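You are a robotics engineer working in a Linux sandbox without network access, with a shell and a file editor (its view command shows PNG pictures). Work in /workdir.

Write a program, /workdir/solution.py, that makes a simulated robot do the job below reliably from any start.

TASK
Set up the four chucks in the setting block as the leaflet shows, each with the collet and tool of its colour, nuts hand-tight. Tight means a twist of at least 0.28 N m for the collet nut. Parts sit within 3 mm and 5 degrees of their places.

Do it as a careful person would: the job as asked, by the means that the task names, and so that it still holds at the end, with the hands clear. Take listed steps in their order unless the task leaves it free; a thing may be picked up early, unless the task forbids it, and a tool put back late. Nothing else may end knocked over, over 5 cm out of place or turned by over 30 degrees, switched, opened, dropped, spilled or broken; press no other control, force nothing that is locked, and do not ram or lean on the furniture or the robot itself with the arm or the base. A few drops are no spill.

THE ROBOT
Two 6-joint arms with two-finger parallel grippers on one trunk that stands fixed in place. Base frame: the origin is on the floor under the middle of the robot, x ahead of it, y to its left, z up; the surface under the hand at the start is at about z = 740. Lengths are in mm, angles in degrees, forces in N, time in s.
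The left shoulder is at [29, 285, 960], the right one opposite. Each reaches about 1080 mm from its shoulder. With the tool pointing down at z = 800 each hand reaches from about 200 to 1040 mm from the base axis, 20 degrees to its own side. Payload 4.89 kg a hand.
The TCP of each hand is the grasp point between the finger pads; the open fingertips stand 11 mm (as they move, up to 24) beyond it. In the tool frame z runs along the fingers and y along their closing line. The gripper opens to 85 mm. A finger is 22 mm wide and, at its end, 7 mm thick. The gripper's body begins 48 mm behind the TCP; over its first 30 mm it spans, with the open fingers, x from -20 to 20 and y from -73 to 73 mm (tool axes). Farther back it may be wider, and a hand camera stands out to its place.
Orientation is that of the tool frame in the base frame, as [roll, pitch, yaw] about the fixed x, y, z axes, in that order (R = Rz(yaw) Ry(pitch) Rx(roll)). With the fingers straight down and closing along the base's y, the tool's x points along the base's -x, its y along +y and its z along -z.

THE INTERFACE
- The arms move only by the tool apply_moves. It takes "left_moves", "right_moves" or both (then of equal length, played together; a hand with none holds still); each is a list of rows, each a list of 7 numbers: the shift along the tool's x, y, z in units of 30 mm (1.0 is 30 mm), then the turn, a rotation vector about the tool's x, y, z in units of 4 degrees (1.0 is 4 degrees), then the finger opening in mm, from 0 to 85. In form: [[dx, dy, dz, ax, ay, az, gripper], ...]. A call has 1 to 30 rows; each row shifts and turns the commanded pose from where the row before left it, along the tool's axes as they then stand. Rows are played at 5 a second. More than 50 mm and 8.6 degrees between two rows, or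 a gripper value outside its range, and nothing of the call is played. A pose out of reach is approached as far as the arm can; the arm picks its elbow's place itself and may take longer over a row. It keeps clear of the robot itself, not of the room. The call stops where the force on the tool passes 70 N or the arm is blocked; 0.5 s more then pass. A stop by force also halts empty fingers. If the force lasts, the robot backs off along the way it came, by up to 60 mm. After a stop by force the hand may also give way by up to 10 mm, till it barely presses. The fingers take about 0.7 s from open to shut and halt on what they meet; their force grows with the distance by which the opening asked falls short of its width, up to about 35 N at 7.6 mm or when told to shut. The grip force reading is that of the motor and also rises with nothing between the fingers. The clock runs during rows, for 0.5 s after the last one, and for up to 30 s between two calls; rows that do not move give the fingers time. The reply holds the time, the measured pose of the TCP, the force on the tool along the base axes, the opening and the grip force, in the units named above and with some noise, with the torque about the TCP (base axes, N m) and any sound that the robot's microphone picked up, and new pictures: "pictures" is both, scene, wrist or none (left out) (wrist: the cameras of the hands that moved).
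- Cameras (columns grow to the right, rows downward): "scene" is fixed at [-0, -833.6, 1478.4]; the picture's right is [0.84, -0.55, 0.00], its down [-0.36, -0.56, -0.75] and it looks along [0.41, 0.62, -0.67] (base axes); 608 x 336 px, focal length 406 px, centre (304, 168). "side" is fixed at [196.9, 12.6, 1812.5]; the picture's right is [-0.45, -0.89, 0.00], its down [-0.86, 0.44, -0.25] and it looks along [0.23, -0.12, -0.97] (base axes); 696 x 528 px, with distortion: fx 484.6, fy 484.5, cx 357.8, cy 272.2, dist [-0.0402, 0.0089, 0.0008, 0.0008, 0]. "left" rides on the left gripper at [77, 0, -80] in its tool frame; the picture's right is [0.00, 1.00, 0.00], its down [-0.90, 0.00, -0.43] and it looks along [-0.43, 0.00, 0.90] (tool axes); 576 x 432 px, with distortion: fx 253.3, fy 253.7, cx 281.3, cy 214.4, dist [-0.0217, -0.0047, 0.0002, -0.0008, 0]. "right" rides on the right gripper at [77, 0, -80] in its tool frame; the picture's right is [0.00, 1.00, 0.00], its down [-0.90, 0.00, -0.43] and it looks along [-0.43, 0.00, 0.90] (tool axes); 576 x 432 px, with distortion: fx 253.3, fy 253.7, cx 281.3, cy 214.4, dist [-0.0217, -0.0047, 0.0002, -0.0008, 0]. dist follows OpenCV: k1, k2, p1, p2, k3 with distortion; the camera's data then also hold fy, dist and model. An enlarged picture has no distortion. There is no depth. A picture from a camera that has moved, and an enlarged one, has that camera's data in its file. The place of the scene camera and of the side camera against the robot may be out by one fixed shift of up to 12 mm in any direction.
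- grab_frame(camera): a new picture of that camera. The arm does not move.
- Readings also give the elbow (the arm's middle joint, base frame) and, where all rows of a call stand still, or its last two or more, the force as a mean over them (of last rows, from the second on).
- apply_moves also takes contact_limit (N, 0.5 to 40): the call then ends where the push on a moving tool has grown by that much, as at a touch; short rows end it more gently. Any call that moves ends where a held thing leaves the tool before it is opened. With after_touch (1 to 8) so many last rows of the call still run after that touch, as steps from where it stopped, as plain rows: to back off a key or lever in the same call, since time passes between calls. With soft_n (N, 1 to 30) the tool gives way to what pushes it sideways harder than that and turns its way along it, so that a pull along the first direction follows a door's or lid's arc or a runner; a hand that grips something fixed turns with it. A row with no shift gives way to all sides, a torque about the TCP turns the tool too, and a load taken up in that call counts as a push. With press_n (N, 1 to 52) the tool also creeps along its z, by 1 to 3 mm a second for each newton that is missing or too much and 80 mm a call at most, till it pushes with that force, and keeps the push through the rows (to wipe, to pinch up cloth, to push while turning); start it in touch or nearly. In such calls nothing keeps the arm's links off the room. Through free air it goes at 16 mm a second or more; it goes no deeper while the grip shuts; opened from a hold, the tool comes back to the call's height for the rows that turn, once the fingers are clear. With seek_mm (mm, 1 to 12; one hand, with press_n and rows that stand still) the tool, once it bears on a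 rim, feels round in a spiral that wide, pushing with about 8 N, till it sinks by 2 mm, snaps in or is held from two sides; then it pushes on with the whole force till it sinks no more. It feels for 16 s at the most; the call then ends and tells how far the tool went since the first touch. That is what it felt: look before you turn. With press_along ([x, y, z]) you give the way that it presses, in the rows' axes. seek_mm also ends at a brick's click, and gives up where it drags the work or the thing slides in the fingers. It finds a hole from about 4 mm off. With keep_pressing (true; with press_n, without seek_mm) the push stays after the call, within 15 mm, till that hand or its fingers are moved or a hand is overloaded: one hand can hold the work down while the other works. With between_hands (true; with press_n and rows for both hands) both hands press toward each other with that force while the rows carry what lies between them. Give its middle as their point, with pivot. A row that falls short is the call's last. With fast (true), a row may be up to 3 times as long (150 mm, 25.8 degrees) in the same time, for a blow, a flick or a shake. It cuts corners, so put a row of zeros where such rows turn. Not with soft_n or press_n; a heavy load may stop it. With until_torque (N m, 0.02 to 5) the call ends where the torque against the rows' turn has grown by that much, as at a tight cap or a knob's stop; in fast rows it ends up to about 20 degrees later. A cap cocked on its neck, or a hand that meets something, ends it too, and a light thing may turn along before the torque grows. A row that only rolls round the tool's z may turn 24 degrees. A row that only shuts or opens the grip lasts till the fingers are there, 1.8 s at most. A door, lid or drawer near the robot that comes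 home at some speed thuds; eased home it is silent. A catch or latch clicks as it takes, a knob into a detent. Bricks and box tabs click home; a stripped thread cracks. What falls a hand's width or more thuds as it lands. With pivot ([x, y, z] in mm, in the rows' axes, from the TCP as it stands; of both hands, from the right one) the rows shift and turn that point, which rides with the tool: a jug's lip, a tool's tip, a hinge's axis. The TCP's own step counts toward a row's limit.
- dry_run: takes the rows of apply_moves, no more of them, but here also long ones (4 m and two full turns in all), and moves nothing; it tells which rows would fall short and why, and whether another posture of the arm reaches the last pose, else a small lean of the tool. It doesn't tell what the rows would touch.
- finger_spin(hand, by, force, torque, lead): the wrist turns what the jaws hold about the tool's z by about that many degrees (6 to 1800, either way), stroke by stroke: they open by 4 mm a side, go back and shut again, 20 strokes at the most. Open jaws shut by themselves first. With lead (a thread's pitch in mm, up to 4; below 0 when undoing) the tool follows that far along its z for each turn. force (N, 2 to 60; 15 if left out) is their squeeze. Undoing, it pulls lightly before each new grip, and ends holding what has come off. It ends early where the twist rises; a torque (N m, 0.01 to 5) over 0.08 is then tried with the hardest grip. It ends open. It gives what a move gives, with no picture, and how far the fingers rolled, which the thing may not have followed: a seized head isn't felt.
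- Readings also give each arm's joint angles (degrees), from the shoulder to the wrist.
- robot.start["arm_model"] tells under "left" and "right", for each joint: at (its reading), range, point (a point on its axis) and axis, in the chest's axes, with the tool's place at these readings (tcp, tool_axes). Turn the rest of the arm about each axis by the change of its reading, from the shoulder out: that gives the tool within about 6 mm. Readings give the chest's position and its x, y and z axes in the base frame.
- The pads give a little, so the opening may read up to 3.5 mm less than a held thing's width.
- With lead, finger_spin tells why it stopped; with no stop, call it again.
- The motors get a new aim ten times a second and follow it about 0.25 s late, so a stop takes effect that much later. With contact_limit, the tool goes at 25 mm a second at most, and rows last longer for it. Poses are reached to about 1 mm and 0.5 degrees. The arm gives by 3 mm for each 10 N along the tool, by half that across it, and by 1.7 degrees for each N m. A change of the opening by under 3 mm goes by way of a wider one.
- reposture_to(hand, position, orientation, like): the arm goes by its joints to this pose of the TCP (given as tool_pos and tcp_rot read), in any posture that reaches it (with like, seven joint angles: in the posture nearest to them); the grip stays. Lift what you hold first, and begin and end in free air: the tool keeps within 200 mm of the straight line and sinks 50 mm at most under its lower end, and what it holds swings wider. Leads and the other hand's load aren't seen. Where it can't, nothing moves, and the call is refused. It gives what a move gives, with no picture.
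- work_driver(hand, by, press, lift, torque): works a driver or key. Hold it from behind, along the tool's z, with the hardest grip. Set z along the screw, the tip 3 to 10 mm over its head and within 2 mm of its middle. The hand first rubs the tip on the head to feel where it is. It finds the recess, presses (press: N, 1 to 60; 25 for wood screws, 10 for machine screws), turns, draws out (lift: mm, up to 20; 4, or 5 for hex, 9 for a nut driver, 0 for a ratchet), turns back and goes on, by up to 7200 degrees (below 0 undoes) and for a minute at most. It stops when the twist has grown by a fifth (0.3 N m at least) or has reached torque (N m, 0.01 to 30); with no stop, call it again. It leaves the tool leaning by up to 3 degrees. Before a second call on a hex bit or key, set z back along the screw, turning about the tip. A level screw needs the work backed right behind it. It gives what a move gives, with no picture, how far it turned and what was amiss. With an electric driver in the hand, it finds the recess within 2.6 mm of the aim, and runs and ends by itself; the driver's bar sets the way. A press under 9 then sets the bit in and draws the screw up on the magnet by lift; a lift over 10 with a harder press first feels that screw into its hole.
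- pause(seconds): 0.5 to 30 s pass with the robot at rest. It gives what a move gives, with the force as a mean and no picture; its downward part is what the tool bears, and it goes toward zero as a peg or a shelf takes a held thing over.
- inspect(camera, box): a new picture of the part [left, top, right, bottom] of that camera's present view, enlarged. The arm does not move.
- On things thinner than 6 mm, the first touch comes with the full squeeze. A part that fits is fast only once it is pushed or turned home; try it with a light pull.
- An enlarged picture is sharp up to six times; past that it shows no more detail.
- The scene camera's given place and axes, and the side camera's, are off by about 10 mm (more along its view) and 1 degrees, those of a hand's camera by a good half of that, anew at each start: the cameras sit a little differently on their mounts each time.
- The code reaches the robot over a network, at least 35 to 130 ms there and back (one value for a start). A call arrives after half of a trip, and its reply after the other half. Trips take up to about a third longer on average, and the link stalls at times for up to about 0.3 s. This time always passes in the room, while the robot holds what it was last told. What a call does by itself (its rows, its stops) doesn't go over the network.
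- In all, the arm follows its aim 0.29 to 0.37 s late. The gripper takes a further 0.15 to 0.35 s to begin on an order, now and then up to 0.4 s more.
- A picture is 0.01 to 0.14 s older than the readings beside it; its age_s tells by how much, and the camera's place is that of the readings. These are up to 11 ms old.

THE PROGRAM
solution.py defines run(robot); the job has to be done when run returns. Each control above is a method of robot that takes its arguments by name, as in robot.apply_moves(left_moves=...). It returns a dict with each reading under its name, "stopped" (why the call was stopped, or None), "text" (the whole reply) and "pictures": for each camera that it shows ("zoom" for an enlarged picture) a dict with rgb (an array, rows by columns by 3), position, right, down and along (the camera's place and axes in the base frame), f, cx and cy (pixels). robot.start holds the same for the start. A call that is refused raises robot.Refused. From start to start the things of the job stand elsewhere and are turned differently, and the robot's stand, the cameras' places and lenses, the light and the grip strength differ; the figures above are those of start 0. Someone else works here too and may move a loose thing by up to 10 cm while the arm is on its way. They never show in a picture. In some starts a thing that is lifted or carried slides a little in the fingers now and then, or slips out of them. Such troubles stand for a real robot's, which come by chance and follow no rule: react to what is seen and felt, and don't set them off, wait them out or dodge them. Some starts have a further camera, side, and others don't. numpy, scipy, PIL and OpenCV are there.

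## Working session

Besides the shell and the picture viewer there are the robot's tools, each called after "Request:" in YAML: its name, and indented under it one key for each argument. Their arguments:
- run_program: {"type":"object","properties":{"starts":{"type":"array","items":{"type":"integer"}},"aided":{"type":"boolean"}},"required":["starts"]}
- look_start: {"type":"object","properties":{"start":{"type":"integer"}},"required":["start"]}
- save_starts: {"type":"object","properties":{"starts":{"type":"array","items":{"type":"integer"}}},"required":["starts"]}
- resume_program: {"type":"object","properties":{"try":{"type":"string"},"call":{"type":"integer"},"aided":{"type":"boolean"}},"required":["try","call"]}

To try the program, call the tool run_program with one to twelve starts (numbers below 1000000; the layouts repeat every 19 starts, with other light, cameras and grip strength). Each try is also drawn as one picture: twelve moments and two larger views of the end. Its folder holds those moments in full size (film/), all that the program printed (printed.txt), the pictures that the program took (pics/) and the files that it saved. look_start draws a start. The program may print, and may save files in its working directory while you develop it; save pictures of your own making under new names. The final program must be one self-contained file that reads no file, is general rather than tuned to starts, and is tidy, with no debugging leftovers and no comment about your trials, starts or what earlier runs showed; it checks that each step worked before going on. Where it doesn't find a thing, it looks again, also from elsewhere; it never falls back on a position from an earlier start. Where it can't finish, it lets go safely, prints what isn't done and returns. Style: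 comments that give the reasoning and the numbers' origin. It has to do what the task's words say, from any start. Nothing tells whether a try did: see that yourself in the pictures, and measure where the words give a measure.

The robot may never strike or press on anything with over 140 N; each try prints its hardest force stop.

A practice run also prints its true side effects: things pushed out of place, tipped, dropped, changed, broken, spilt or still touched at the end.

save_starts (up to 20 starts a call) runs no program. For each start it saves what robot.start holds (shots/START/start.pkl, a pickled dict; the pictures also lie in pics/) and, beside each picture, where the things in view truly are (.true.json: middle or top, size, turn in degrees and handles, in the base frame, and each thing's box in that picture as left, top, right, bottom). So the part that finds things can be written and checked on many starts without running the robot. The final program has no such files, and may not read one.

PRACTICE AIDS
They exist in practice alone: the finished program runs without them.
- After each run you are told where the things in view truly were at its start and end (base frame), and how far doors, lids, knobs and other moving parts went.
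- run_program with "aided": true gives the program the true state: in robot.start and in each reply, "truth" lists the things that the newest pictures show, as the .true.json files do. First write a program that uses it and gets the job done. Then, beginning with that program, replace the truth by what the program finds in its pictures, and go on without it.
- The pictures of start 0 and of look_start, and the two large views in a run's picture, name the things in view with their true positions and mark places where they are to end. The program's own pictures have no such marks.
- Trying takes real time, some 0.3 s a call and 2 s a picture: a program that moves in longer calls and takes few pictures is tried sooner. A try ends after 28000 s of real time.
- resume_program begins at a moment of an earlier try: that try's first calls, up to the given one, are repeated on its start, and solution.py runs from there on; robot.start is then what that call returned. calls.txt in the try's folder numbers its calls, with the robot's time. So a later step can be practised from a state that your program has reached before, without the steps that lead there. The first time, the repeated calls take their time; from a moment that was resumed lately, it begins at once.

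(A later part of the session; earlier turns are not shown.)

```bash
cd /workdir && cat src/42_search.py src/44_terrain.py src/50_arm.py
```

```text
# ---------------------------------------------------------------- finding loose parts

def agreement(view, outline, pose, shifts=np.zeros((1, 3)), copies=1):
    """How well a view bears an outline out, for each shift and each of the outline's copies.

    Returns the support and the count of its points, apart for coloured, dark and steel edges.
    """
    pixels, _, across, scale = outline.drawn(view, pose)
    middle = pose.outward(outline.points.mean(axis=0))
    pixels = pixels + (view.project(middle + shifts) - view.project(middle))[:, None]

    def probe(distance):
        x, y = np.moveaxis(np.clip(pixels + distance * across + 0.5, 0, view.size - 1).astype(int), 2, 0)
        index = y * view.size[0] + x
        layers = [view.looks.take(index * (IN_SIGHT + 1) + k) / 255 for k in (outline.materials, WOOD, IN_SIGHT)]
        return layers + [tones(view.rgb.reshape(-1, 3).take(index, axis=0))]

    inner, _, seen, tone = probe(-max(1.8, 1.5 * scale))
    outer, wood, seen_too, other_tone = probe(max(2.2, 2 * scale))
    group = np.maximum(outline.materials - DARK + 1, 0)
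    # A grey edge counts for most against the wood, since fixtures are full of grey edges.
    edge = ramp(norm(tone - other_tone), 0.06, 0.25) * (1 + wood) / 2
    support = inner * np.where(group == 0, 1 - outer, edge)
    sums = (np.stack([support, 0 * support + 1]) * seen * seen_too).reshape(2, len(shifts), copies, -1)
    return sums @ np.eye(3)[group[:sums.shape[3]]]


def overall(support, count):
    weight = ramp(count, 0, 8) * (1, 1, 0.5)
    return (weight * support / np.maximum(count, 1)).sum(axis=-1) / np.maximum(weight.sum(axis=-1), 1)


def likeness(shape, pose, views, shifts=np.zeros((1, 3))):
    """How much the views look like the shape in this pose, from 0 to 1, for each of the shifts."""
    sums = np.zeros((2, len(shifts), 1, 3))
    for view in views:
        outline = shape.outline(pose.inward(view.eye.p))
        outline = outline.only(view.sees(pose.outward(outline.points)))
        if len(outline.table):
            sums += agreement(view, outline, pose, shifts)
    return overall(*sums).squeeze()[()]


def blobs(shape, view):
    """Middles of the patches that have the look and about the size of the shape's mark."""
    mask = (view.shows(shape.mark) > 127).astype(np.uint8)
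    scale = view.f / (view.eye.p[2] - TABLE - 25)
    if not shape.colour:
        # A nut's patch can merge with other dark things, but stays a bulge of its own.
        depth = cv2.distanceTransform(ndimage.binary_fill_holes(mask).astype(np.uint8), cv2.DIST_L2, 5) / scale
        peak = depth >= ndimage.maximum_filter(depth, int(14 * scale))
        mask = (peak & (depth > 8) & (depth < 36)).astype(np.uint8)
    _, labels, stats, middles = cv2.connectedComponentsWithStats(mask)
    area = stats[:, cv2.CC_STAT_AREA] / (scale * 2 * shape.radius_at(shape.mark_height)) ** 2
    fits = (area > (0.07 if shape.colour else 0)) & (area < 5) & (norm(stats[:, 2:4]) < 100 * scale)
    # A patch that runs out of sight may be the plug of a long cable.
    fits[labels[ndimage.minimum_filter(view.looks[..., IN_SIGHT], 3) == 0]] = False
    return middles[fits & view.sees(view.on_level(np.nan_to_num(middles), TABLE))]


def nearest_views(views, point, most):
    views = [view for view in views if view.frames(view.project(point), 12)
             and view.looks[(*view.project(point)[::-1].astype(int), IN_SIGHT)]]
    return sorted(views, key=lambda view: norm(view.eye.p - point) / view.f)[:most]


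def refine(shape, pose, views, reaches, shift=4.0, lift=2.0, swivel=8.0, tip=4.0):
    """Fit a part's pose to the views; the last four say how far it may be out (mm, degrees)."""
    mark = pose.outward(Z * shape.mark_height)
    across = unit(np.cross(Z, pose.axis) + 1e-6 * X)
    if abs(pose.axis[2]) > 0.9:
        swivel = tip

    def place(x):
        return pose.turned(turn(across * x[3] + np.cross(pose.axis, across) * x[4]), mark).shifted(x[:3])

    return fit_edges(shape.outline, place, (shift, shift, lift, tip, swivel), views, reaches)


def search(shape, views, allowed):
    """Likely poses of a shape that rests on the bench, as (likeness, pose), best first."""
    reach = 16 if shape.kind == "chuck" else 5
    guesses = []
    # Tools cannot stand on their tips, and which way up a nut is shows only from near by.
    for tilt in (0,) + (180,) * (shape.kind in ("chuck", "collet")) + shape.lying:
        standing = tilt in (0, 180)
        azimuths = [0] if standing else np.arange(0, 360, 10)
        span, step = (reach, 2.5) if standing else (reach / 2, reach / 2)
        shifts = level_grid((-span, -span), (span + 1, span + 1), step, 0).reshape(-1, 3)
        height = shape.resting(0 * X, tilt).outward(Z * shape.mark_height)[2]
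        seeds = np.vstack([view.on_level(blobs(shape, view), height) for view in views])
        seeds = seeds[allowed(seeds)]
        # A lying part looks much the same from anywhere above, so one fan of outlines serves.
        fan = Outline()
        top = shape.outline(shape.resting(0 * X, tilt).inward(Z * (TABLE + 400))).thinned(90)
        for pose in (shape.resting(0 * X, tilt, azimuth) for azimuth in azimuths):
            fan.add(pose.outward(top.points), top.tangents @ pose.R.T, top.outward @ pose.R.T, top.materials)
        while len(seeds):
            same = norm(seeds - seeds[0]) < 4 + reach / 2
            seed, seeds = seeds[same].mean(axis=0), seeds[~same]
            chosen, pose = nearest_views(views, seed, 6 if standing else 3), shape.resting(seed, tilt)
            if len(chosen) < 2:
                continue
            scores = overall(*sum(
                agreement(view, shape.outline(pose.inward(view.eye.p)), pose, shifts) if standing else
                agreement(view, fan, Pose(seed * (1, 1, 0)), shifts, len(azimuths)) for view in chosen))
            i, j = np.unravel_index(scores.argmax(), scores.shape)
            guesses.append((scores[i, j], seed + shifts[i], tilt, azimuths[j]))

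    found, tried = [], []
    for score, mark, tilt, azimuth in best_first(guesses):
        if score < 0.3 or len(tried) >= (5 if shape.colour else 14):
            break
        pose = shape.resting(mark, tilt, azimuth)
        if any(norm(mark - other) < 12 and angle(pose.axis, axis) < 40 for other, axis in tried):
            continue
        tried += [(mark, pose.axis)]
        chosen = nearest_views(views, mark, 6)
        pose, _ = refine(shape, pose, chosen, (5, 4, 3), tip=0.5 if tilt in (0, 180) else 6)
        found.append((likeness(shape, pose, chosen), pose))
    return best_first(found)


def sightings(shape, views, allowed):
    """Points at any height where several views agree on a patch like the shape's mark, best first."""
    patches = [blobs(shape, view) for view in views]
    points = np.vstack([view.on_level(pixels, TABLE + z)
                        for view, pixels in zip(views, patches) for z in range(6, 180, 3)])
    points = points[allowed(points)]
    votes, voters = np.zeros((2, len(points)))
    for view, pixels in zip(views, patches):
        miss = norm(view.project(points)[:, None] - pixels).min(axis=1, initial=1e3)
        votes += np.exp(-(miss * norm(points - view.eye.p) / view.f / (2 + shape.radius / 2)) ** 2)
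        voters += view.sees(points)
    scores, found = (votes - 1) / (voters + 1), []
    while scores.max(initial=0) > 0.1:
        found.append(points[scores.argmax()])
        scores[norm((points - found[-1]) * (1, 1, 0.4)) < 25] = 0
    return found


def orient(shape, mark, views):
    """The best (likeness, pose) for a shape whose mark is about here, however it is turned."""
    cube = np.array(list(product((-1, 0, 1), repeat=3)), float)

    def scored(mark, axis, step):
        scores = likeness(shape, shape.placed(mark, axis), views, cube * step)
        return scores.max(), mark + cube[scores.argmax()] * step, axis

    def narrowed(_, mark, axis):
        for degrees, step in ((12, 3), (8, 2), (4, 1)):
            cone = unit(Z + np.radians(degrees) * heading(np.arange(0, 360, 60))) @ swing(Z, axis).T
            _, mark, axis = best_first(scored(mark, each, step) for each in [axis, *cone])[0]
        pose, _ = refine(shape, shape.placed(mark, axis), views, (3, 2, 1.5, 1), lift=4, tip=8)
        return likeness(shape, pose, views), pose

    # Directions about 22 degrees apart, and then a closer search round the six best that differ.
    axes = [turn(Z * azimuth) @ turn(Y * tilt) @ Z for tilt in np.arange(0, 181, 22.5)
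            for azimuth in np.linspace(0, 360, 1 + int(15 * np.sin(np.radians(tilt))), endpoint=False)]
    starts = []
    for start in best_first(scored(mark, axis, 1 + shape.radius / 5) for axis in axes):
        if len(starts) < 6 and all(angle(start[2], other[2]) > 35 for other in starts):
            starts.append(start)
    return best_first(narrowed(*start) for start in starts)[0]


def right_way_round(pose, views):
    """A nut's pose with its axis toward the end with the small hole (8 mm radius; the thread has 16)."""
    flipped, evidence = pose @ Pose(Z * NUT.length, turn(X * 180)), 0
    radii = np.arange(5, 18.1, 0.5)
    for view, (end, sign) in product(views, ((pose, 1), (flipped, -1))):
        face = end.outward(Z * NUT.length + radii[:, None, None] * heading(np.arange(0, 360, 10)))
        facing = unit(view.eye.p - face[0, 0]) @ end.axis
        if facing > 0.2:
            tone = tones(sample(view.rgb, view.project(face)))
            edges = norm(tone[3:] - tone[:-3]).clip(0, 0.3) * view.sees(face[-1])
            # The inner circle outdoes the outer one by 0.2 on the top face and by -0.07 on the other.
            evidence += sign * facing * ((edges[:8].max(axis=0) - edges[-8:].max(axis=0)).mean() - 0.04)
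    return pose if evidence >= 0 else flipped


# ---------------------------------------------------------------- what is in the way

class Part:
    """A part of the job and where it was last seen."""

    def __init__(self, shape, pose):
        self.shape, self.pose = shape, pose

    @property
    def mark(self):
        return self.pose.outward(Z * self.shape.mark_height)

    @property
    def handle(self):
        return self.pose.outward(Z * np.mean(self.shape.hold))

    @property
    def standing(self):
        return self.pose.axis[2] > 0.995

    @property
    def surface(self):
        return self.pose.outward(self.shape.surface)

    @property
    def bottom(self):
        return self.pose.p[2] + self.shape.lowest(self.pose.axis[2])

    def hides(self, eye, points):
        eye, points = self.pose.inward(eye), self.pose.inward(points)
        half = self.shape.length / 2
        near = norm(np.cross(unit(points - eye), Z * half - eye)) < half + self.shape.radius
        if near.any():
            near[near] = self.shape.hides(eye, points[near])
        return near

    def gap(self, points, most=30.0):
        """Distance from the points to the part, taken as a stack of discs, up to a limit."""
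        q = self.pose.inward(points)
        gap = np.full(q.shape[:-1], most, float)
        near = norm(q - Z * q[..., 2:].clip(0, self.shape.length)) < self.shape.radius + most
        z = np.linspace(0, self.shape.length - 0.1, 24)
        beside = np.maximum(norm(q[near, :2])[:, None] - self.shape.radius_at(z + 0.05), 0)
        gap[near] = np.hypot(beside, q[near, 2:] - z).min(axis=1, initial=most)
        return gap


class Terrain:
    """An upper bound for the height of the fixtures: space is free where wood was seen through it."""

    STEP = 4.0

    def __init__(self, block, views, parts):
        self.block = block
        # The area is the bench as far as the survey shows it; the leaflets are 265 mm tall.
        self.low = np.r_[block.pose.p[:2] - (400, 680), TABLE]
        ground = level_grid(self.low, block.pose.p + (300, 680, 0), self.STEP, TABLE)
        levels = np.arange(0, 280, self.STEP)
        bare = np.any([sample(view.shows(WOOD), view.project(ground), cv2.BORDER_CONSTANT) > 127
                       for view in views], axis=0)
        self.front = ground[np.argmax(bare.mean(axis=1) > 0.6), 0, 0]       # the bench's near edge
        free = np.zeros((len(levels), *bare.shape), bool)
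        for view in views:
            pixels = np.dstack(np.meshgrid(*map(np.arange, view.size)))
            floor = (view.on_level(pixels, TABLE)[..., 0] < self.front + 10) * view.looks[..., IN_SIGHT]
            seen = cv2.erode(np.maximum(view.shows(WOOD), floor), np.ones((3, 3)))
            lens = np.array([[view.f, 0, view.middle[0]], [0, view.f, view.middle[1]], Z]) @ view.eye.R.T
            for k, z in enumerate(levels):
                plane = lens @ np.array([Y * self.STEP, X * self.STEP, self.low + Z * z - view.eye.p]).T
                free[k] |= cv2.warpPerspective(seen, plane, bare.shape[::-1],
                                               flags=cv2.WARP_INVERSE_MAP | cv2.INTER_LINEAR) > 127
        free[-1] = True
        height = levels[free.argmax(axis=0)]
        # The block and the parts have exact models, so their rough hulls are taken out.
        x, y, _ = np.moveaxis(block.pose.inward(ground), 2, 0)
        height[(ground[..., 0] < self.front + 10) | ((abs(x) < 46) & (abs(y) < 176))] = 0
        whole = ndimage.grey_closing(height, 5)         # wood also shows through a rack's holes
        for part in parts:
            fill_hull(height, self.cells_under(part.surface, 7), 0)
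        height = np.minimum(ndimage.grey_closing(height, (5, 11)), whole)       # the rack under a tool
        labels, count = ndimage.label(height > 0)
        for k in range(1, count + 1):
            patch = labels == k
            tall = np.argwhere(patch & (height == levels[-1]))
            if len(tall) > 300:
                # A leaflet's print may pass for wood, the yellow and orange of the neighbours' most of all.
                if abs(y[patch]).min() > 200:
                    tall = np.argwhere(patch & (ground[..., 0] >= ground[tall[:, 0].min(), 0, 0]))
                fill_hull(height, tall[:, ::-1], levels[-1])
            elif abs(y[patch]).max() < 600:
                # Racks are flat-topped: their hull is true at its eaves and only rises inward.
                height[patch] = np.percentile(height[patch], 30) + 4
        # No wood shows in front of the block's leaflet, but it leans back by over 20 degrees.
        behind = (x > 40) & (abs(y) < 330)
        ramped = 2.5 * self.STEP * np.cumsum(behind & (height > 0), axis=0) + 15
        self.height = np.where(behind, np.minimum(height, ramped), height)
        # Distances within each level, and then to the levels below, as far as 100 mm.
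        flat = np.dstack([cv2.distanceTransform(np.uint8(z >= self.height), cv2.DIST_L2, 5).clip(0, 25)
                          for z in levels])
        self.distance = flat.copy()
        for k in range(1, 25):
            np.minimum(self.distance[..., k:], np.hypot(flat[..., :-k], k), out=self.distance[..., k:])

    def cells_under(self, points, margin):
        wide = points[:, None] + margin * heading(np.arange(0, 360, 30))
        return (wide.reshape(-1, 3) - self.low)[:, 1::-1] / self.STEP

    def gap(self, points):
        """Distance from the points to the nearest fixture."""
        cells = np.moveaxis((points - self.low) / self.STEP, -1, 0)
        rough = ndimage.map_coordinates(self.distance, cells, order=1, cval=25) * self.STEP
        return np.minimum(rough, self.block.gap(points))

    def skyline(self, parts):
        """A function for the height to stay above in travel, with 20 mm to spare sideways."""
        sky = ndimage.grey_dilation(self.height, 11)
        block = self.block.pose.outward(list(product((-34, 34), (-156, 156), (Block.KEY,))))
        for points in [block] + [part.surface for part in parts]:
            layer = np.zeros_like(sky)
            fill_hull(layer, self.cells_under(points, 20), points[:, 2].max() - TABLE)
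            sky = np.maximum(sky, layer)
        return lambda points: TABLE + ndimage.map_coordinates(
            sky, ((points - self.low) / self.STEP).T[:2], order=0, mode="nearest")


# ---------------------------------------------------------------- the arms

def lean_and_yaw(R):
    """Split tool axes into a lean (rotation vector) and a yaw from straight down."""
    lean = swing(-Z, R[:, 2])
    return turn_vector(lean), bearing((lean.T @ R @ DOWN)[:, 0])


def tool_axes(yaw, lean=(0, 0, 0)):
    return turn(np.array(lean, float)) @ turn(Z * yaw) @ DOWN


def look_pose(target, distance, yaw, slope, off_axis=0.0):
    """The tool's pose when its camera sees the target `slope` degrees below the horizontal.

    The fingers hide all from 11 degrees beyond the optical axis on, so the target is put
    `off_axis` degrees to the other side of it.
    """
    R = turn(Z * yaw) @ turn(Y * (slope - off_axis - 64.6)) @ DOWN
    sight = turn(Z * yaw) @ turn(Y * slope) @ X
    return Pose(target - distance * sight - R @ MOUNT.p, R)


def steps(start, waypoints, mm=45.0, degrees=8.2):
    """Poses along straight pieces through the waypoints, no farther apart than a row may go."""
    poses = []
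    for end in waypoints:
        twist = turn_vector(start.R.T @ end.R)
        n = int(max(1, np.ceil(norm(end.p - start.p) / mm), np.ceil(norm(twist) / degrees)))
        poses += [Pose(start.p + (end.p - start.p) * k / n, start.R @ turn(twist * k / n))
                  for k in range(1, n + 1)]
        start = end
    return poses


class Linkage:
    """An arm's joints, to judge reach and the wrist's room before anything moves."""

    def __init__(self, model, chest):
        live = [k for k, (low, high) in enumerate(model["range"]) if high > low]
        self.home = np.array(model["at"])[live]
        self.limits = np.array(model["range"])[live]
        self.points = chest.outward(model["point"])[live]
        self.axes = unit(np.array(model["axis"])[live] @ chest.R.T)
        self.tool = chest @ Pose(model["tcp"], np.array(model["tool_axes"]).T)

    def forward(self, joints):
        frame, points, axes = Pose(), [], []
        turns = turn(self.axes * (joints - self.home)[:, None])
        for point, axis, R in zip(self.points, self.axes, turns):
            points.append(frame.outward(point))
            axes.append(frame.R @ axis)
            frame = frame @ Pose(point - R @ point, R)
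        return frame @ self.tool, np.array(points), np.array(axes)

    def solve(self, pose):
        """Joint angles and joint places for a pose, in the start's posture; None if out of reach."""
        base = self.points[0]
        wrist = self.tool.inward(self.points[4])
        swung = wrap(bearing(pose.outward(wrist * Z) - base) - bearing(self.tool.p - base))
        yawed = lean_and_yaw(pose.R)[1] - lean_and_yaw(self.tool.R)[1]
        joints = self.home.copy()
        joints[0] += swung * self.axes[0, 2]
        joints[5] += wrap(yawed - swung) * self.axes[5, 2]
        for _ in range(25):
            tool, points, axes = self.forward(joints)
            # A radian is weighed as 300 mm, about the length of the hand.
            miss = np.r_[pose.p - tool.p, 300 * np.radians(turn_vector(pose.R @ tool.R.T))]
            if norm(miss) < 0.5:
                joints[5] = wrap(joints[5])
                spare = np.minimum(joints - self.limits[:, 0], self.limits[:, 1] - joints)
                # A nearly straight elbow follows badly, hence the 20 degrees.
                return (joints, points) if spare.min() > 3 and joints[2] > 20 else None
            jacobian = np.hstack([np.cross(axes, tool.p - points), 300 * axes]).T
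            step = np.degrees(np.linalg.solve(jacobian.T @ jacobian + 25 * np.eye(6), jacobian.T @ miss))
            joints += step * min(1, 25 / abs(step).max())
        return None

    def yaw(self, pose):
        """The pose's yaw, counted so that going from one to another never crosses the wrist's stop."""
        yaw = lean_and_yaw(pose.R)[1]
        solved = self.solve(pose)
        near = bearing(pose.p - self.points[0])
        if solved:
            near = lean_and_yaw(self.tool.R)[1] + (solved[0] - self.home)[[0, 5]] @ self.axes[[0, 5], 2]
        return near + wrap(yaw - near)


class Arm:
    """One arm: its readings, its commanded pose, its camera and what it holds."""

    def __init__(self, robot, name):
        self.robot, self.name, self.reply = robot, name, robot.start
        self.side = 1 if name == "left" else -1
        chest = Pose(robot.start["chest position"], np.array(robot.start["chest axes"]).T)
        self.linkage = Linkage(robot.start["arm_model"][name], chest)
        self.mount = MOUNT              # the camera's true seat, found by calibration
        self.bias = np.zeros(3)         # from this arm's readings to the frame common to both
        self.wood = np.zeros(2)         # the bench's hue in this camera
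        self.aim, self.doubt = self.pose, 1.0       # the commanded pose and its variance
        self.grip = 85
        self.held = None                # a Part whose pose is given in the tool frame

    def read(self, what):
        return np.array(self.reply[f"{self.name}_{what}"], float)

    @property
    def pose(self):
        R = Rotation.from_euler("xyz", self.read("tcp_rot"), degrees=True).as_matrix()
        return Pose(self.read("tool_pos") + self.bias, R)

    @property
    def opening(self):
        return float(self.read("opening"))

    @property
    def load(self):
        return Part(self.held.shape, self.pose @ self.held.pose)

    @property
    def body(self):
        """Points on the hand and on what it holds, in the tool frame."""
        points = hand_points(round(max(self.opening, self.grip)))
        return np.vstack([points, self.held.surface]) if self.held else points

    def rows(self, poses):
        rows, last = [], self.aim
        for pose in poses:
            step = last.inverse() @ pose
            rows.append(np.r_[step.p / 30, turn_vector(step.R) / 4, self.grip].round(5).tolist())
            last = pose
        return {f"{self.name}_moves": rows}

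    def play(self, poses, **options):
        """Run through the poses, one a row; returns why the arm stopped early, or None."""
        for first in range(0, len(poses), 30):
            batch = poses[first:first + 30]
            self.reply = self.robot.apply_moves(**self.rows(batch), **options)
            way, pose = norm(batch[-1].p - self.aim.p), self.pose
            self.aim = batch[-1]
            stopped = self.reply["stopped"]
            # In free air the arm can end a move 10 mm off, which the next move makes up for.
            allowed = 8 if norm(self.read("force")) > 10 else 20
            if not stopped and "press_n" not in options and norm(pose.p - self.aim.p) > allowed:
                stopped = "fell short"
            if "row's line" in (stopped or ""):
                self.aim, self.doubt = self.aim.at_height(pose.p[2]), max(self.doubt, 0.5)
            elif stopped or "press_n" in options:
                self.aim, self.doubt = pose, 4.0
            elif way > 30 and not options:
                # Rows add to the commanded pose, which each long move misses anew by about 0.9 mm
                # and 0.2 degrees. A far greater miss means that the robot has reset that pose.
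                if norm(pose.p - self.aim.p) > 4 or norm(turn_vector(pose.R @ self.aim.R.T)) > 0.6:
                    self.doubt = 4.0
                gain = self.doubt / (self.doubt + 0.9 ** 2)
                self.doubt = self.doubt * (1 - gain) + 0.01
                self.aim = Pose(self.aim.p + gain * (pose.p - self.aim.p),
                                turn(gain * turn_vector(pose.R @ self.aim.R.T)) @ self.aim.R)
            if self.held and ("left the tool" in (stopped or "") or self.opening < 2):
                lost, self.held = self.held, None
                raise Trouble(f"the {lost.shape.name} slipped out of the fingers")
            if stopped:
                return stopped
        return None

    def move(self, goal, mm=40.0, **options):
        return self.play(steps(self.aim, [goal], mm) + [goal], **options)

    def feel_to(self, z, limit, mm=5.0):
        """Go straight down until the tool reads this height; returns whether it touched first."""
        goal = self.aim.shifted(Z * (z - self.pose.p[2]))
        return bool(self.play(steps(self.aim, [goal], mm), contact_limit=limit))

    def settle(self, goal, within):
        """Bring the reading itself to the goal: short moves hardly change the arm's small miss."""
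        for _ in range(4):
            pose = self.pose
            if norm((goal.p - pose.p) * (1, 1, 0.4)) < within and norm(turn_vector(goal.R @ pose.R.T)) < 0.6:
                return
            if self.move(Pose(self.aim.p + goal.p - pose.p, goal.R), mm=8):
                raise Trouble("the hand met something")

        self.grip = min(round(opening), 85)
        return self.play([self.aim] * 2)

    def let_go(self, opening):
        self.held = None
        self.set_grip(opening)

    def rolled(self, degrees, step, sink=0.0):
        """Poses that turn the upright hand about its own axis, anticlockwise seen from above."""
        n = int(np.ceil(abs(degrees) / step)) or 1
        return [self.aim @ Pose(Z * sink * k / n, turn(Z * -degrees * k / n)) for k in range(1, n + 1)]

    def route(self, a, via, b):
        """Poses from a by way of a point to b, turning the way that the wrist's stop allows."""
        leans = lean_and_yaw(a.R)[0], lean_and_yaw(b.R)[0]
        yaws = self.linkage.yaw(a), self.linkage.yaw(b)
        twist = np.hypot(yaws[1] - yaws[0], norm(leans[1] - leans[0]))
        legs = norm(np.array([via - a.p, b.p - via])[:, :2]) + 1
        first, second = 1 + (legs * max(1 / 36, twist / 7.8 / legs.sum())).astype(int)
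        points = np.vstack([np.linspace(a.p, via, first, endpoint=False), np.linspace(via, b.p, second + 1)])
        return [Pose(p, tool_axes(yaws[0] * (1 - t) + yaws[1] * t, leans[0] * (1 - t) + leans[1] * t))
                for p, t in zip(points, np.linspace(0, 1, len(points)))]

    def objection(self, poses):
        """Why the arm could not run through the poses; empty if it could."""
        try:
            reply = self.robot.dry_run(**self.rows(poses[::-1 - len(poses) // 30][::-1]))
        except self.robot.Refused as refusal:
            return str(refusal)
        return "" if "every row is in reach" in reply else reply["text"]

    def view(self, box=None):
        if box is None:
            return View(self.robot.grab_frame(camera=self.name)["pictures"][self.name], self)
        return View(self.robot.inspect(camera=self.name, box=box)["pictures"]["zoom"], self)

    def close_view(self, points, margin):
        """An enlarged picture that takes in the points, with `margin` mm around them."""
        lens = self.robot.start["pictures"][self.name]
        size = np.array(lens["rgb"].shape[1::-1])
        q = (self.pose @ self.mount).inward(np.atleast_2d(points))
        depth = np.maximum(q[:, 2:], 30)
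        pixels = q[:, :2] / depth * lens["f"] + (lens["cx"], lens["cy"])
        low = (pixels - margin * lens["f"] / depth).min(axis=0)
        high = (pixels + margin * lens["f"] / depth).max(axis=0)
        half = size / 2 * np.clip(((high - low) / size).max(), 1 / 6, 0.9)    # sharp up to six times
        middle = np.clip((low + high) / 2, half, size - half)
        return self.view(np.r_[middle - half, middle + half].round().astype(int).tolist())
```

```bash
cd /workdir && cat src/60_cell.py
```

```text
# ---------------------------------------------------------------- moving about and looking around

class Cell:
    """Both arms and all that is known of the bench."""

    def __init__(self, robot):
        self.arms = [Arm(robot, "right"), Arm(robot, "left")]
        self.block = self.terrain = None
        self.loose = []                         # parts seen on the bench
        self.stacks = [[] for _ in COLOURS]     # parts fitted in each socket, lowest first
        self.surveys = 0
        self.lookalikes = []                    # what proved to be no part when seen from near by
        self.misses = []                        # hand poses that did not get at their part

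    def other(self, arm):
        return self.arms[arm is self.arms[0]]

    @property
    def fitted(self):
        return [part for stack in self.stacks for part in stack]

    def clearance(self, points, parts, most=30.0):
        low, high = points.min(axis=0) - 90 - most, points.max(axis=0) + 90 + most
        near = [part for part in parts if ((part.mark > low) & (part.mark < high)).all()]
        return min(most, self.terrain.gap(points).min(), *(part.gap(points, most).min() for part in near))

    def hand_clearance(self, hand, opening, parts):
        """A thin tool could pass between the hand's points, so its own are held against the hand as well."""
        gap = self.clearance(hand.outward(hand_points(opening)), parts)
        for part in parts:
            if gap > 1 and part.shape.kind == "tool" and norm(part.mark - hand.outward(Z * -80)) < 220:
                gap = min(gap, Boxes(hand, hand_boxes(opening)).gap(part.surface).min())
        return gap

    def skyline(self):
        if self.terrain:
            return self.terrain.skyline(self.fitted + self.loose)
        if not self.block:
            return lambda points: TABLE + 270       # nothing on the bench is taller than a leaflet
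        # Unsurveyed, a standing chuck may be anywhere, and a leaflet anywhere behind the block.
        return lambda points: TABLE + np.clip(2.5 * (self.block.pose.inward(points)[:, 0] - 35), 120, 270)

    def safe_heights(self, arm, poses):
        sky, body = self.skyline(), arm.body
        return np.array([pose.p[2] + 14 + (sky(pose.outward(body)) - pose.outward(body)[:, 2]).max()
                         for pose in poses])

    def paths(self, arm, goal, via=None):
        """Ways to a goal: by the given point, then straight, then bowed out from the arm's base."""
        middle = (arm.aim.p + goal.p) / 2
        bowed = middle + 120 * unit((middle - arm.linkage.points[0]) * (1, 1, 0))
        return (self.path(arm, point, goal) for point in (via, middle, bowed) if point is not None)

    def path(self, arm, via, goal):
        """Up, across and down, no higher than needed."""
        route = arm.route(arm.aim, via, goal)
        z = np.maximum(ndimage.maximum_filter1d(self.safe_heights(arm, route), 3),
                       [pose.p[2] for pose in route])
        z = np.minimum(np.maximum.accumulate(z), np.maximum.accumulate(z[::-1])[::-1])
        route = [pose.at_height(height) for pose, height in zip(route, z)]
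        # The arm follows late and would cut the two corners, so it gets a row to catch up at each.
        corners = route[:1] * (z[0] > arm.aim.p[2] + 1).item(), route[-1:] * (z[-1] > goal.p[2] + 1).item()
        return steps(arm.aim, corners[0] * 2 + route[1:] + corners[1] + [goal] * 2)

    def objection(self, arm, poses):
        """Why the arm should not run through the poses; empty if it may.

        The robot's own check leaves the two hands too little room for their cameras.
        """
        other = Boxes(self.other(arm).pose, hand_boxes(85))
        gaps = [other.gap(pose.outward(arm.body[::3])).min() for pose in [arm.aim] + poses]
        return "too near the other arm" if min(gaps) < min(gaps[0] - 1, 30) else arm.objection(poses)

    def travel(self, arm, goal, onward=None, via=None, insist=True):
        """Go to the goal if it, and the way onward from there, are in reach; returns whether so.

        With `insist`, the other arm has to make way.
        """
        beyond = steps(goal, [onward]) if onward else []
        for path in self.paths(arm, goal, via):
            objection = self.objection(arm, path + beyond)
            if insist and "other arm" in objection:
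                self.park(self.other(arm))
                objection, insist = self.objection(arm, path + beyond), False
            if not objection:
                if arm.play(path):
                    raise Trouble(f"the {arm.name} arm was stopped on its way")
                return True
        return False

    def reach_any(self, arm, goals, insist=True):
        """Go to the first of the goals that the arm can reach; returns whether there was one."""
        for goal in goals:
            if norm(goal.p - arm.aim.p) < 4 and norm(turn_vector(goal.R @ arm.aim.R.T)) < 1:
                return True
            if (arm.linkage.solve(goal) and self.safe_heights(arm, [goal])[0] <= goal.p[2]
                    and self.travel(arm, goal, insist=insist)):
                return True
        return False

    def park(self, arm):
        """Out to the arm's own side, above everything on the bench."""
        for path in self.paths(arm, Pose([400, arm.side * 600, 1120], DOWN)):
            if not self.objection(arm, path):
                arm.play(path)
                return

    def look_at(self, arm, target, distance, yaw, slope, off_axis=0.0):
        """Point the camera at the target, leaning toward or from the arm's base if reach demands."""
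        pose = look_pose(target, distance, yaw, slope, off_axis)
        hinge = unit(np.cross(target - arm.linkage.points[0], Z))
        return self.reach_any(arm, (pose.turned(turn(hinge * lean), target)
                                    for lean in (0, 10, -10, 20, -20, 30, -30)))

    def stand_by(self, arm):
        """Watch the block from aside. At 35 degrees to its row, no chuck hides the next."""
        target = self.block.pose.outward(Z * 70)
        stations = (470, 55, 33), (400, 55, 36), (560, 57, 33), (520, 62, 42), (560, 75, 45)
        return self.reach_any(arm, (look_pose(target, distance, -arm.side * yaw, slope)
                                    for distance, yaw, slope in stations), insist=False)

    def find_block(self):
        for arm in self.arms:
            self.park(self.other(arm))
            for x, y in product((620, 460, 820), (100, 380, -150)):
                target = np.array([x, arm.side * y, Block.TOP])
                # A hint from afar is followed by a look from near by; only the block matches over 0.68.
                for distance, enough in ((480, 0.45), (340, 0.68)):
                    if not self.look_at(arm, target, distance, 0, 82, 12):
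                        break
                    score, pose = Block.spot(arm.view())
                    if score < enough:
                        break
                    target = pose.p
                else:
                    self.block = Block(pose)
                    return
        raise Trouble("the setting block is nowhere to be seen")

    def block_views(self, arm):
        """Views of the block from all round, which tell a camera's shift from its turn."""
        views, middle = [], self.block.pose.outward(Y * arm.side * Block.PITCH)
        for distance, yaw, slope in ((300, 90, 70), (240, 45, 55), (300, 0, 85), (200, 0, 62),
                                     (240, -45, 55), (300, -90, 70)):
            if self.look_at(arm, middle, distance, yaw * arm.side, slope):
                views.append(arm.close_view([middle - Y * 40, middle + Y * 40], 38))
        if self.stand_by(arm):
            views.append(arm.close_view([self.block.socket(0), self.block.socket(3)], 30))
        return views

    def bench_views(self, arm):
        """Overlapping views of the arm's half of the bench, enlarged about twice to show collars."""
        stations = ((-190, 80, 0, 87), (-190, 250, 0, 87), (-190, 420, 0, 87), (40, 180, 0, 62), (40, 400, 0, 62),
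                    (20, 420, 90, 87), (20, 250, 90, 87), (20, 80, 90, 87))
        # Each further survey looks from somewhere else, in case that something was hidden.
        views, aside = [], 35 * heading(137 * self.surveys) * (self.surveys > 0)
        for x, y, yaw, slope in stations:
            target = self.block.pose.outward([x, arm.side * y, TABLE - Block.TOP]) + aside
            if self.look_at(arm, target, 400, yaw * arm.side, slope, 13):
                views += [arm.view([left, 10, left + 336, 262]) for left in (10, 220)]
        return views

    def get_bearings(self):
        """Find the block, calibrate both cameras on it and take stock of the parts."""
        self.block = self.terrain = None
        self.find_block()
        bench, block = [], []
        for arm in self.arms:
            bench += self.bench_views(arm)
            block += self.block_views(arm)
        if len(block) < 8 or calibrate(self.block, block) < 0.6:
            raise Trouble("the views of the block do not agree")
        ground = self.block.pose.outward(level_grid((-260, -450), (0, 450), 15, TABLE - Block.TOP))
        for arm in self.arms:
            arm.wood = wood_hue([view for view in bench if view.arm is arm], ground.reshape(-1, 3))
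        self.take_stock(bench)

    def survey(self):
        views = []
        self.surveys += 1
        for arm in sorted(self.arms, key=lambda arm: arm.aim.p[2]):
            self.rise(arm)
            views += self.bench_views(arm)
            self.stand_by(arm)
        self.take_stock(views)

    def rise(self, arm):
        """Lift the empty hand clear of everything; its next move opens it wide, to free the view."""
        rise = self.safe_heights(arm, [arm.aim])[0] - arm.aim.p[2]
        if arm.grip < 85:       # it may be round a part that is not on record, so it backs off gently
            clear = arm.aim.shifted(Z * 36)
            arm.play(steps(arm.aim, [clear], mm=12) + steps(clear, [arm.aim.shifted(Z * max(rise, 70))], mm=25))
        elif rise > 0:
            arm.move(arm.aim.shifted(Z * rise), mm=25)
        arm.grip = 85

    def on_bench(self, points):
        x, y, _ = self.block.pose.inward(points).T
        return (abs(x) < 310) & (abs(y) < 640)

    def take_stock(self, views):
        """Find every part that is not fitted yet, and map what else stands about."""
        wanted = CHUCKS + COLLETS + TOOLS + [NUT] * 4
        for part in self.fitted:
            wanted.remove(part.shape)
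        self.loose = []
        around = [view.behind(self.fitted + [self.block]) for view in views]
        # Parts on the bench score 0.45 and more, nuts 0.7.
        for score, part in best_first((score - 0.2 * (shape is NUT), Part(shape, pose))
                                      for shape in dict.fromkeys(wanted)
                                      for score, pose in search(shape, around, self.on_bench)):
            taken = self.loose + self.fitted + [other for other in self.lookalikes if other.shape is part.shape]
            if score > 0.42 and part.shape in wanted and all(
                    thing.gap(part.mark[None])[0] > 2 for thing in taken + [self.block]):
                wanted.remove(part.shape)
                self.loose.append(part)
        self.terrain = Terrain(self.block, views, self.loose + self.fitted)
        for shape in wanted:
            if self.hunt(shape, views):
                self.terrain = Terrain(self.block, views, self.loose + self.fitted)

    def hunt(self, shape, views):
        """Look for a part that does not rest on the bench: it may lean, or lie on or in something."""
        views = [view.behind(self.loose + self.fitted) for view in views]
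        # Whatever shows on something taller than the racks is a picture in a leaflet.
        sky = self.terrain.skyline([])
        marks = sightings(shape, views, lambda points: self.on_bench(points) & (sky(points) < TABLE + 150))
        marks = marks[:4 if shape.colour else 10]
        marks += [self.block.socket(k) + Z * (shape.seat + shape.mark_height + 5)
                  for k, stack in enumerate(self.stacks) if len(stack) == KINDS.index(shape.kind)]
        finds = [orient(shape, mark, near) for mark in marks if (near := nearest_views(views, mark, 3))]
        for score, pose in best_first(finds)[:3]:
            part = Part(shape, pose)
            if score > 0.25 and self.examine(part):
                self.loose.append(part)
                return True
        return False

    def screens(self, part):
        return [self.block] + [other for other in self.loose + self.fitted if other is not part]

    def examine(self, part):
        """Settle a part's pose from three near views; returns whether it is that part at all."""
        shape, views = part.shape, []
        extent = max(shape.mark_height, shape.length - shape.mark_height, shape.radius)
        arms = sorted(self.arms, key=lambda arm: norm(part.mark - arm.linkage.points[0]))
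        for arm, yaw in product(arms, (-70, 0, 70, 125, -125)):
            if len(views) < 3 and any(self.look_at(arm, part.mark, distance, yaw * arm.side, 60)
                                      for distance in (250, 340)):
                views.append(arm.close_view(part.mark, extent + 18).behind(self.screens(part)))
        if not views:
            return False
        pose, _ = refine(shape, part.pose, views, (4, 3, 2, 1, 1))
        score, pose = best_first([(likeness(shape, pose, views) + 0.02, pose), orient(shape, part.mark, views)])[0]
        pose, share = refine(shape, pose, views, (1, 1))
        part.pose = right_way_round(pose, views) if shape is NUT else pose
        return share > 0.5 and score > 0.4
```

```bash
cd /workdir && cat src/70_plan.py
```

```text
# ---------------------------------------------------------------- choosing a grip

# How far above its seat a part may be let go, because its bore guides it the rest of the way.
FREE_FALL = {"chuck": 0, "collet": 12, "nut": 0, "tool": 18}


def grip_on(part, R, opening, floor):
    """The part's pose in a hand with the axes R that gives the pads most of its hold, or None.

    The part's axis lies in the pads' plane, so what is left to choose is how far it passes beside
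    the pads' middle and how deep it reaches in. Also returns the length that is gripped.
    """
    shape, (low, high) = part.shape, part.shape.hold
    axis = unit(part.pose.axis @ R * (1, 0, 1)) + (1e-6, 0, 1e-6)
    across, tip = np.cross(Y, axis), fingertip(shape.width)
    aside, deep = (a.ravel() for a in np.meshgrid(np.arange(-14, 14.1, 0.5), np.arange(low - 14, high + 14)))
    foot = Z * (tip - 9) + aside[:, None] * across - deep[:, None] * axis
    # Where the axis enters and leaves the pad, if it should lie 1.5 mm to either side.
    lines = foot[:, None, ::2] + np.outer((-1.5, 1.5), across[::2])
    ends = np.stack([(edge - lines) / axis[::2] for edge in ((-11, tip - 37), (11, tip))])
    enter, leave = ends.min(axis=0).max(axis=(1, 2)), ends.max(axis=0).min(axis=(1, 2))
    gripped = np.minimum(leave, high) - np.maximum(enter, low)
    # The pads stay 1.2 mm over the floor, and off a chuck's ring, which is wider than its nose.
    lowest = min((hand_points(round(width)) @ R[2]).min() for width in (opening, shape.width))
    fine = (part.pose.p[2] - foot @ R[2] + lowest > floor + 1.2) & (gripped > 5)
    if shape.kind == "chuck":
        fine &= enter > low + 11 * abs(axis[0] * axis[2])
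    if not fine.any():
        return None
    best = np.where(fine, gripped - 0.15 * abs(aside) - 0.2 * np.maximum(low - enter, 0), -99).argmax()
    return Pose(foot[best], np.array([unit(across), Y, unit(axis)]).T), gripped[best] / (high - low)


def approaches(part):
    """Tool axes whose closing line is square to the part's axis."""
    axis = part.pose.axis
    if abs(axis[2]) > 0.9:
        upright = swing(Z, axis * np.sign(axis[2]))
        leans = (0, 15, -15, 30, -30, 45, -45) if axis[2] > 0 else (30, -30, 55, -55, 65, -65)
        return [upright @ tool_axes(yaw) @ turn(Y * lean) for yaw in range(0, 360, 15) for lean in leans]
    return [turn(axis * roll) @ tool_axes(bearing(axis) + flip) @ turn(Y * lean) for roll, flip, lean
            in product((0, 12, -12, 25, -25, 40, -40), (0, 180), range(-60, 61, 10))]


def sagged(held, R, tilt):
    """A held part's pose in a hand with the axes R, once it has swung down to at most this tilt."""
    up = unit(R[2] * (1, 0, 1))
    way = unit(np.cross(held.pose.axis, up))
    return held.pose.turned(turn(way * max(angle(held.pose.axis, up) - tilt, 0)), held.handle)


def lean_cost(R):
    lean = angle(R[:, 2], -Z)
    return lean / 50 + (lean / 42) ** 2


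def crowding(gap):
    """The cost of passing this near to something; under 1 mm is out of the question."""
    return 12 * np.exp(-gap / 4) if gap > 1 else np.inf


class Plan:
    """A way to get at a part: the arm, its pose and its opening.

    For a proper grip it also holds the part's pose in the hand, and else the shifts to go through.
    """

    def __init__(self, arm, take, opening, grip=None, shifts=None):
        self.arm, self.take, self.opening, self.grip, self.shifts = arm, take, opening, grip, shifts


class Planner:
    """Finds the cheapest ways to bring one part to any of some goal poses."""

    def __init__(self, cell, part, goals, ignored=None):
        self.cell, self.part, self.shape, self.goals = cell, part, part.shape, goals
        self.others = [thing for thing in cell.loose + cell.fitted if thing not in (part, ignored)]
        self.put_costs = {}

    def posture_cost(self, arm, pose):
        solved = arm.linkage.solve(pose)
        if not solved or not arm.linkage.solve(pose.at_height(max(pose.p[2] + 90, 960))):
            return np.inf
        joints, points = solved
        # The forearm and the wrist's housings stay within 65 mm of the lines between the joints.
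        joins = [*points[2:5], points[5] - 100 * pose.axis, points[5] - 50 * pose.axis]
        links = np.vstack([np.linspace(a, b, 2 + int(norm(b - a) / 40)) for a, b in zip(joins, joins[1:])])
        room = min(self.cell.clearance(links, self.others, 100), links[:, 2].min() - TABLE) - 65
        # The arm folds onto itself at an elbow angle of 158 degrees, and its wrist locks near 0 and 180.
        strain = 6 * ramp(joints[2], 145, 160) + 2 * ramp(joints[2], 50, 20) + 6 * ramp(abs(joints[4] - 90), 55, 80)
        # The other arm's shoulder sweeps a circle of 200 mm and cannot make way.
        strain += 10 * ramp(norm((links - self.cell.other(arm).linkage.points[0])[:, :2]).min(), 340, 220)
        return strain + crowding(room / 2) + abs(joints[0]) / 50 + abs(joints[5]) / 150

    def releases(self, grip):
        """Hand poses for the goals as (cost, pose), each raised as far as the fingers need."""
        opening = round(self.shape.width + 8)
        for goal in self.goals:
            pose = goal @ grip.inverse()
            if angle(pose.axis, -Z) > 92:
                continue
            below = [part for part in self.cell.fitted if norm((part.pose.p - goal.p)[:2]) < 10]
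            shut = pose.outward(hand_points(opening - 8))
            sunk = TABLE - pose.outward(hand_points(opening))[:, 2].min()
            for rise in range(0, FREE_FALL[self.shape.kind] + 1, 2):
                if rise > sunk and all(part.gap(shut + Z * rise).min() > 1 for part in below):
                    pose = pose.shifted(Z * rise)
                    gap = self.cell.hand_clearance(pose, opening, [p for p in self.others if p not in below])
                    yield crowding(gap) + lean_cost(pose.R) + rise / (10 if below else 4), pose
                    break

    def puts(self, arm, grip, R, most):
        """The best poses for letting go as (cost, pose), for a hand that now has the axes R."""
        sight, best = heading(arm.side * 55), []

        def bother(pose):
            # The other hand's camera sees a slide in the grip best when it looks along the closing line.
            hidden = 1 - abs(pose.R[:, 1] @ sight) + 3 * max(-pose.axis @ sight, 0)
            return hidden + abs(wrap(lean_and_yaw(pose.R)[1] - lean_and_yaw(R)[1])) / 180

        for cost, pose in cheapest((cost + bother(pose), pose) for cost, pose in self.releases(grip)):
            if len(best) < most or cost < best[-1][0]:
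                best = cheapest(best + [(cost + self.posture_cost(arm, pose), pose)])[:most]
        return best

    def place_cost(self, hand, opening):
        """The cost of a hand's pose at the part. Each miss there calls for another pose and more room."""
        misses = [miss for miss in self.cell.misses if norm(miss.p - hand.p) < 60]
        if any(norm(turn_vector(miss.R.T @ hand.R)) + norm(miss.p - hand.p) < 20 for miss in misses):
            return np.inf
        return crowding(self.cell.hand_clearance(hand, opening, self.others) - 1.5 * len(misses)) + lean_cost(hand.R)

    def takings(self, floor):
        """Hand poses on the part that keep the fingers over the floor, as (cost, pose, opening, grip)."""
        for R, spare in product(approaches(self.part), (14, 7)):
            opening = round(self.shape.width + spare)
            found = grip_on(self.part, R, opening, floor)
            if found:
                grip, gripped = found
                pose = Pose(self.part.pose.p - R @ grip.p, R)
                if self.part.gap(pose.outward(hand_points(opening))).min() > 0.5:
                    yield self.place_cost(pose, opening) + 3 * (1 - gripped) + (spare < 10), pose, opening, grip

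    def put_cost(self, arm, grip, R):
        key = (arm, *(grip.p / 3).round(), *grip.axis.round(1))
        if key not in self.put_costs:
            self.put_costs[key] = min((cost for cost, _ in self.puts(arm, grip, R, 1)), default=np.inf)
        return self.put_costs[key]

    def plans_for(self, arm, takings):
        best = []
        for cost, take, opening, grip in takings:
            # A chuck's 4.2 N may swivel it in the pads until it hangs about 35 degrees off the vertical.
            grips = grip, sagged(Part(self.shape, grip), take.R, 35 if self.shape.kind == "chuck" else 180)
            bound = best[-1][0] if len(best) == 3 else np.inf
            bound -= np.mean([min(lean_cost(goal.R @ each.R.T) for goal in self.goals[:2]) for each in grips])
            if cost < bound:
                cost += self.posture_cost(arm, take)
            if cost < bound:
                low, high = sorted(self.put_cost(arm, each, take.R) for each in grips)
                cost += (low + min(high, low + 20)) / 2
                best = cheapest(best + [(cost, Plan(arm, take, opening, grip))])[:3]
        return best

    def plans(self):
        """Up to three plans for each arm, best first. A part on a fixture needs a shallower grip."""
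        for floor in (self.part.bottom - 1, *(self.part.handle[2] + rise for rise in (-9, -5, -2))):
            takings = cheapest(self.takings(max(floor, TABLE)))
            plans = cheapest(plan for arm in self.cell.arms for plan in self.plans_for(arm, takings))
            if plans:
                break
        return [plan for _, plan in plans]

    # Where no proper grip fits, the following bring a part into the open first.
    # Each gives (cost, hand pose, opening, shifts).

    def stations(self):
        """Places along the part's axis, each with the greatest radius that a finger meets there."""
        shape = self.shape
        return [(z, shape.radius_at(z + np.arange(-11, 12)).max())
                for z in np.linspace(6, shape.length - 6, 2 + int(shape.length / 25))]

    def pinches(self):
        """Any grips that would do for dragging the part.

        They may lie off-centre, so that one finger slips in close by the part and draws it along.
        """
        shape, pose, found = self.shape, self.part.pose, []
        places = [(z, bearing(pose.axis), 2 * radius) for z, radius in self.stations()]
        if shape.length < 60:       # end to end
            places.append((shape.length / 2, bearing(pose.axis) + 90, shape.length + 3))
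        floor = max(self.part.bottom, TABLE) + 1.5
        jaws = (7, 0), (24, 0), (24, 8), (24, -8), (24, 11), (24, -11)      # spare opening and offset
        for (z, yaw, width), flip, roll, lean, (spare, off) in product(
                places, (0, 180), range(-21, 22, 7), (0, 20, -20), jaws):
            R, opening = tool_axes(yaw + flip) @ turn(X * roll) @ turn(Y * lean), round(width + spare)
            hand = Pose(pose.outward(Z * z) + R @ (0, off, 4 - fingertip(width)), R)
            lowest = min(hand.outward(hand_points(round(each)))[:, 2].min() for each in (width, opening))
            hand = hand.shifted(Z * max(floor - lowest, 0))
            if lowest > floor - 3 and self.part.gap(hand.outward(hand_points(opening))).min() > 0:
                found.append((self.place_cost(hand, opening) + crowding(spare / 2 + 2 - abs(off)) / 2, hand, opening))
        for cost, hand, opening in cheapest(found)[:12]:
            yield cost, hand, opening, self.way_out(hand.outward(hand_points(opening))[::3])

    def way_out(self, hand):
        """Shifts that take the part, and these points of the hand, 4 mm up, into the open and down."""
        surface = self.part.surface[::3]
        points, drop = np.vstack([surface + Z * 5, hand]), Z * (self.part.bottom - TABLE)

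        def room(way):
            on_way = sum(self.cell.clearance(points + way * share, self.others, 8) for share in (0.1, 0.3, 0.5, 0.75))
            edge = (surface + way)[:, 0].min() - self.cell.terrain.front
            return 3 * on_way + self.cell.clearance(points + way - drop, self.others, 50) + min(edge, 70) - norm(way) / 8

        way = max((length * way for length in (45, 80, 130) for way in heading(np.arange(0, 360, 15))), key=room)
        return [Z * 4, way + Z * 4, way - drop]

    def tippings(self):
        """Grips on an upended chuck's stud, to lead it over in an arc about its nose."""
        tilts = np.radians([15, 30, 45, 60])
        for yaw, side in product(range(0, 360, 30), (1, -1)):
            hand, way = Pose(self.part.pose.p + Z * (fingertip(11) - 9), tool_axes(yaw)), side * heading(yaw)
            arc = np.outer(110 * np.sin(tilts) + 15 * (1 - np.cos(tilts)), way)
            arc += np.outer(15 * np.sin(tilts) - 110 * (1 - np.cos(tilts)), Z)
            end = hand.shifted(arc[-1] - Z * 35)
            if end.p[0] > self.cell.terrain.front + 60:
                yield self.place_cost(hand, 25) + self.place_cost(end, 50), hand, 25, [*arc, end.p - hand.p]

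    def rolls(self):
        """Poses of the shut fingertips on top of a lying part, to roll it like a pencil.

        The place of touch runs back across the tips (22 by 15 mm) by as much as the part goes forward.
        """
        pose = self.part.pose
        way = max(heading(bearing(pose.axis) + np.array([90, -90])),
                  key=lambda way: self.cell.terrain.gap(self.part.surface + 15 * way).mean())
        for (z, radius), yaw, lean, (first, last) in product(
                self.stations(), range(0, 360, 45), range(0, 41, 10), ((1, -1), (0.5, -1), (0, -1), (1, 0))):
            tilt, half = np.cross(Z, way) * lean, 5.5 if yaw % 180 == 90 else 8.5
            R, ahead = tool_axes(bearing(way) + yaw, tilt), turn(tilt) @ way
            hand = Pose(pose.outward(Z * z) - R[:, 2] * (radius + fingertip(1)) - first * half * ahead, R)
            run = (first - last) * half
            end = hand.shifted(run * (way + ahead))
            if end.outward(hand_points(1))[:, 2].min() > TABLE + 1:
                yield self.place_cost(hand, 1) + self.place_cost(end, 1) - run / 2 - radius / 2, hand, 1, [end.p - hand.p]

    def makeshifts(self, ways):
        return [plan for _, plan in cheapest(
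            (cost + self.posture_cost(arm, hand), Plan(arm, hand, opening, shifts=shifts))
            for cost, hand, opening, shifts in cheapest(ways)[:40] for arm in self.cell.arms)[:6]]
```

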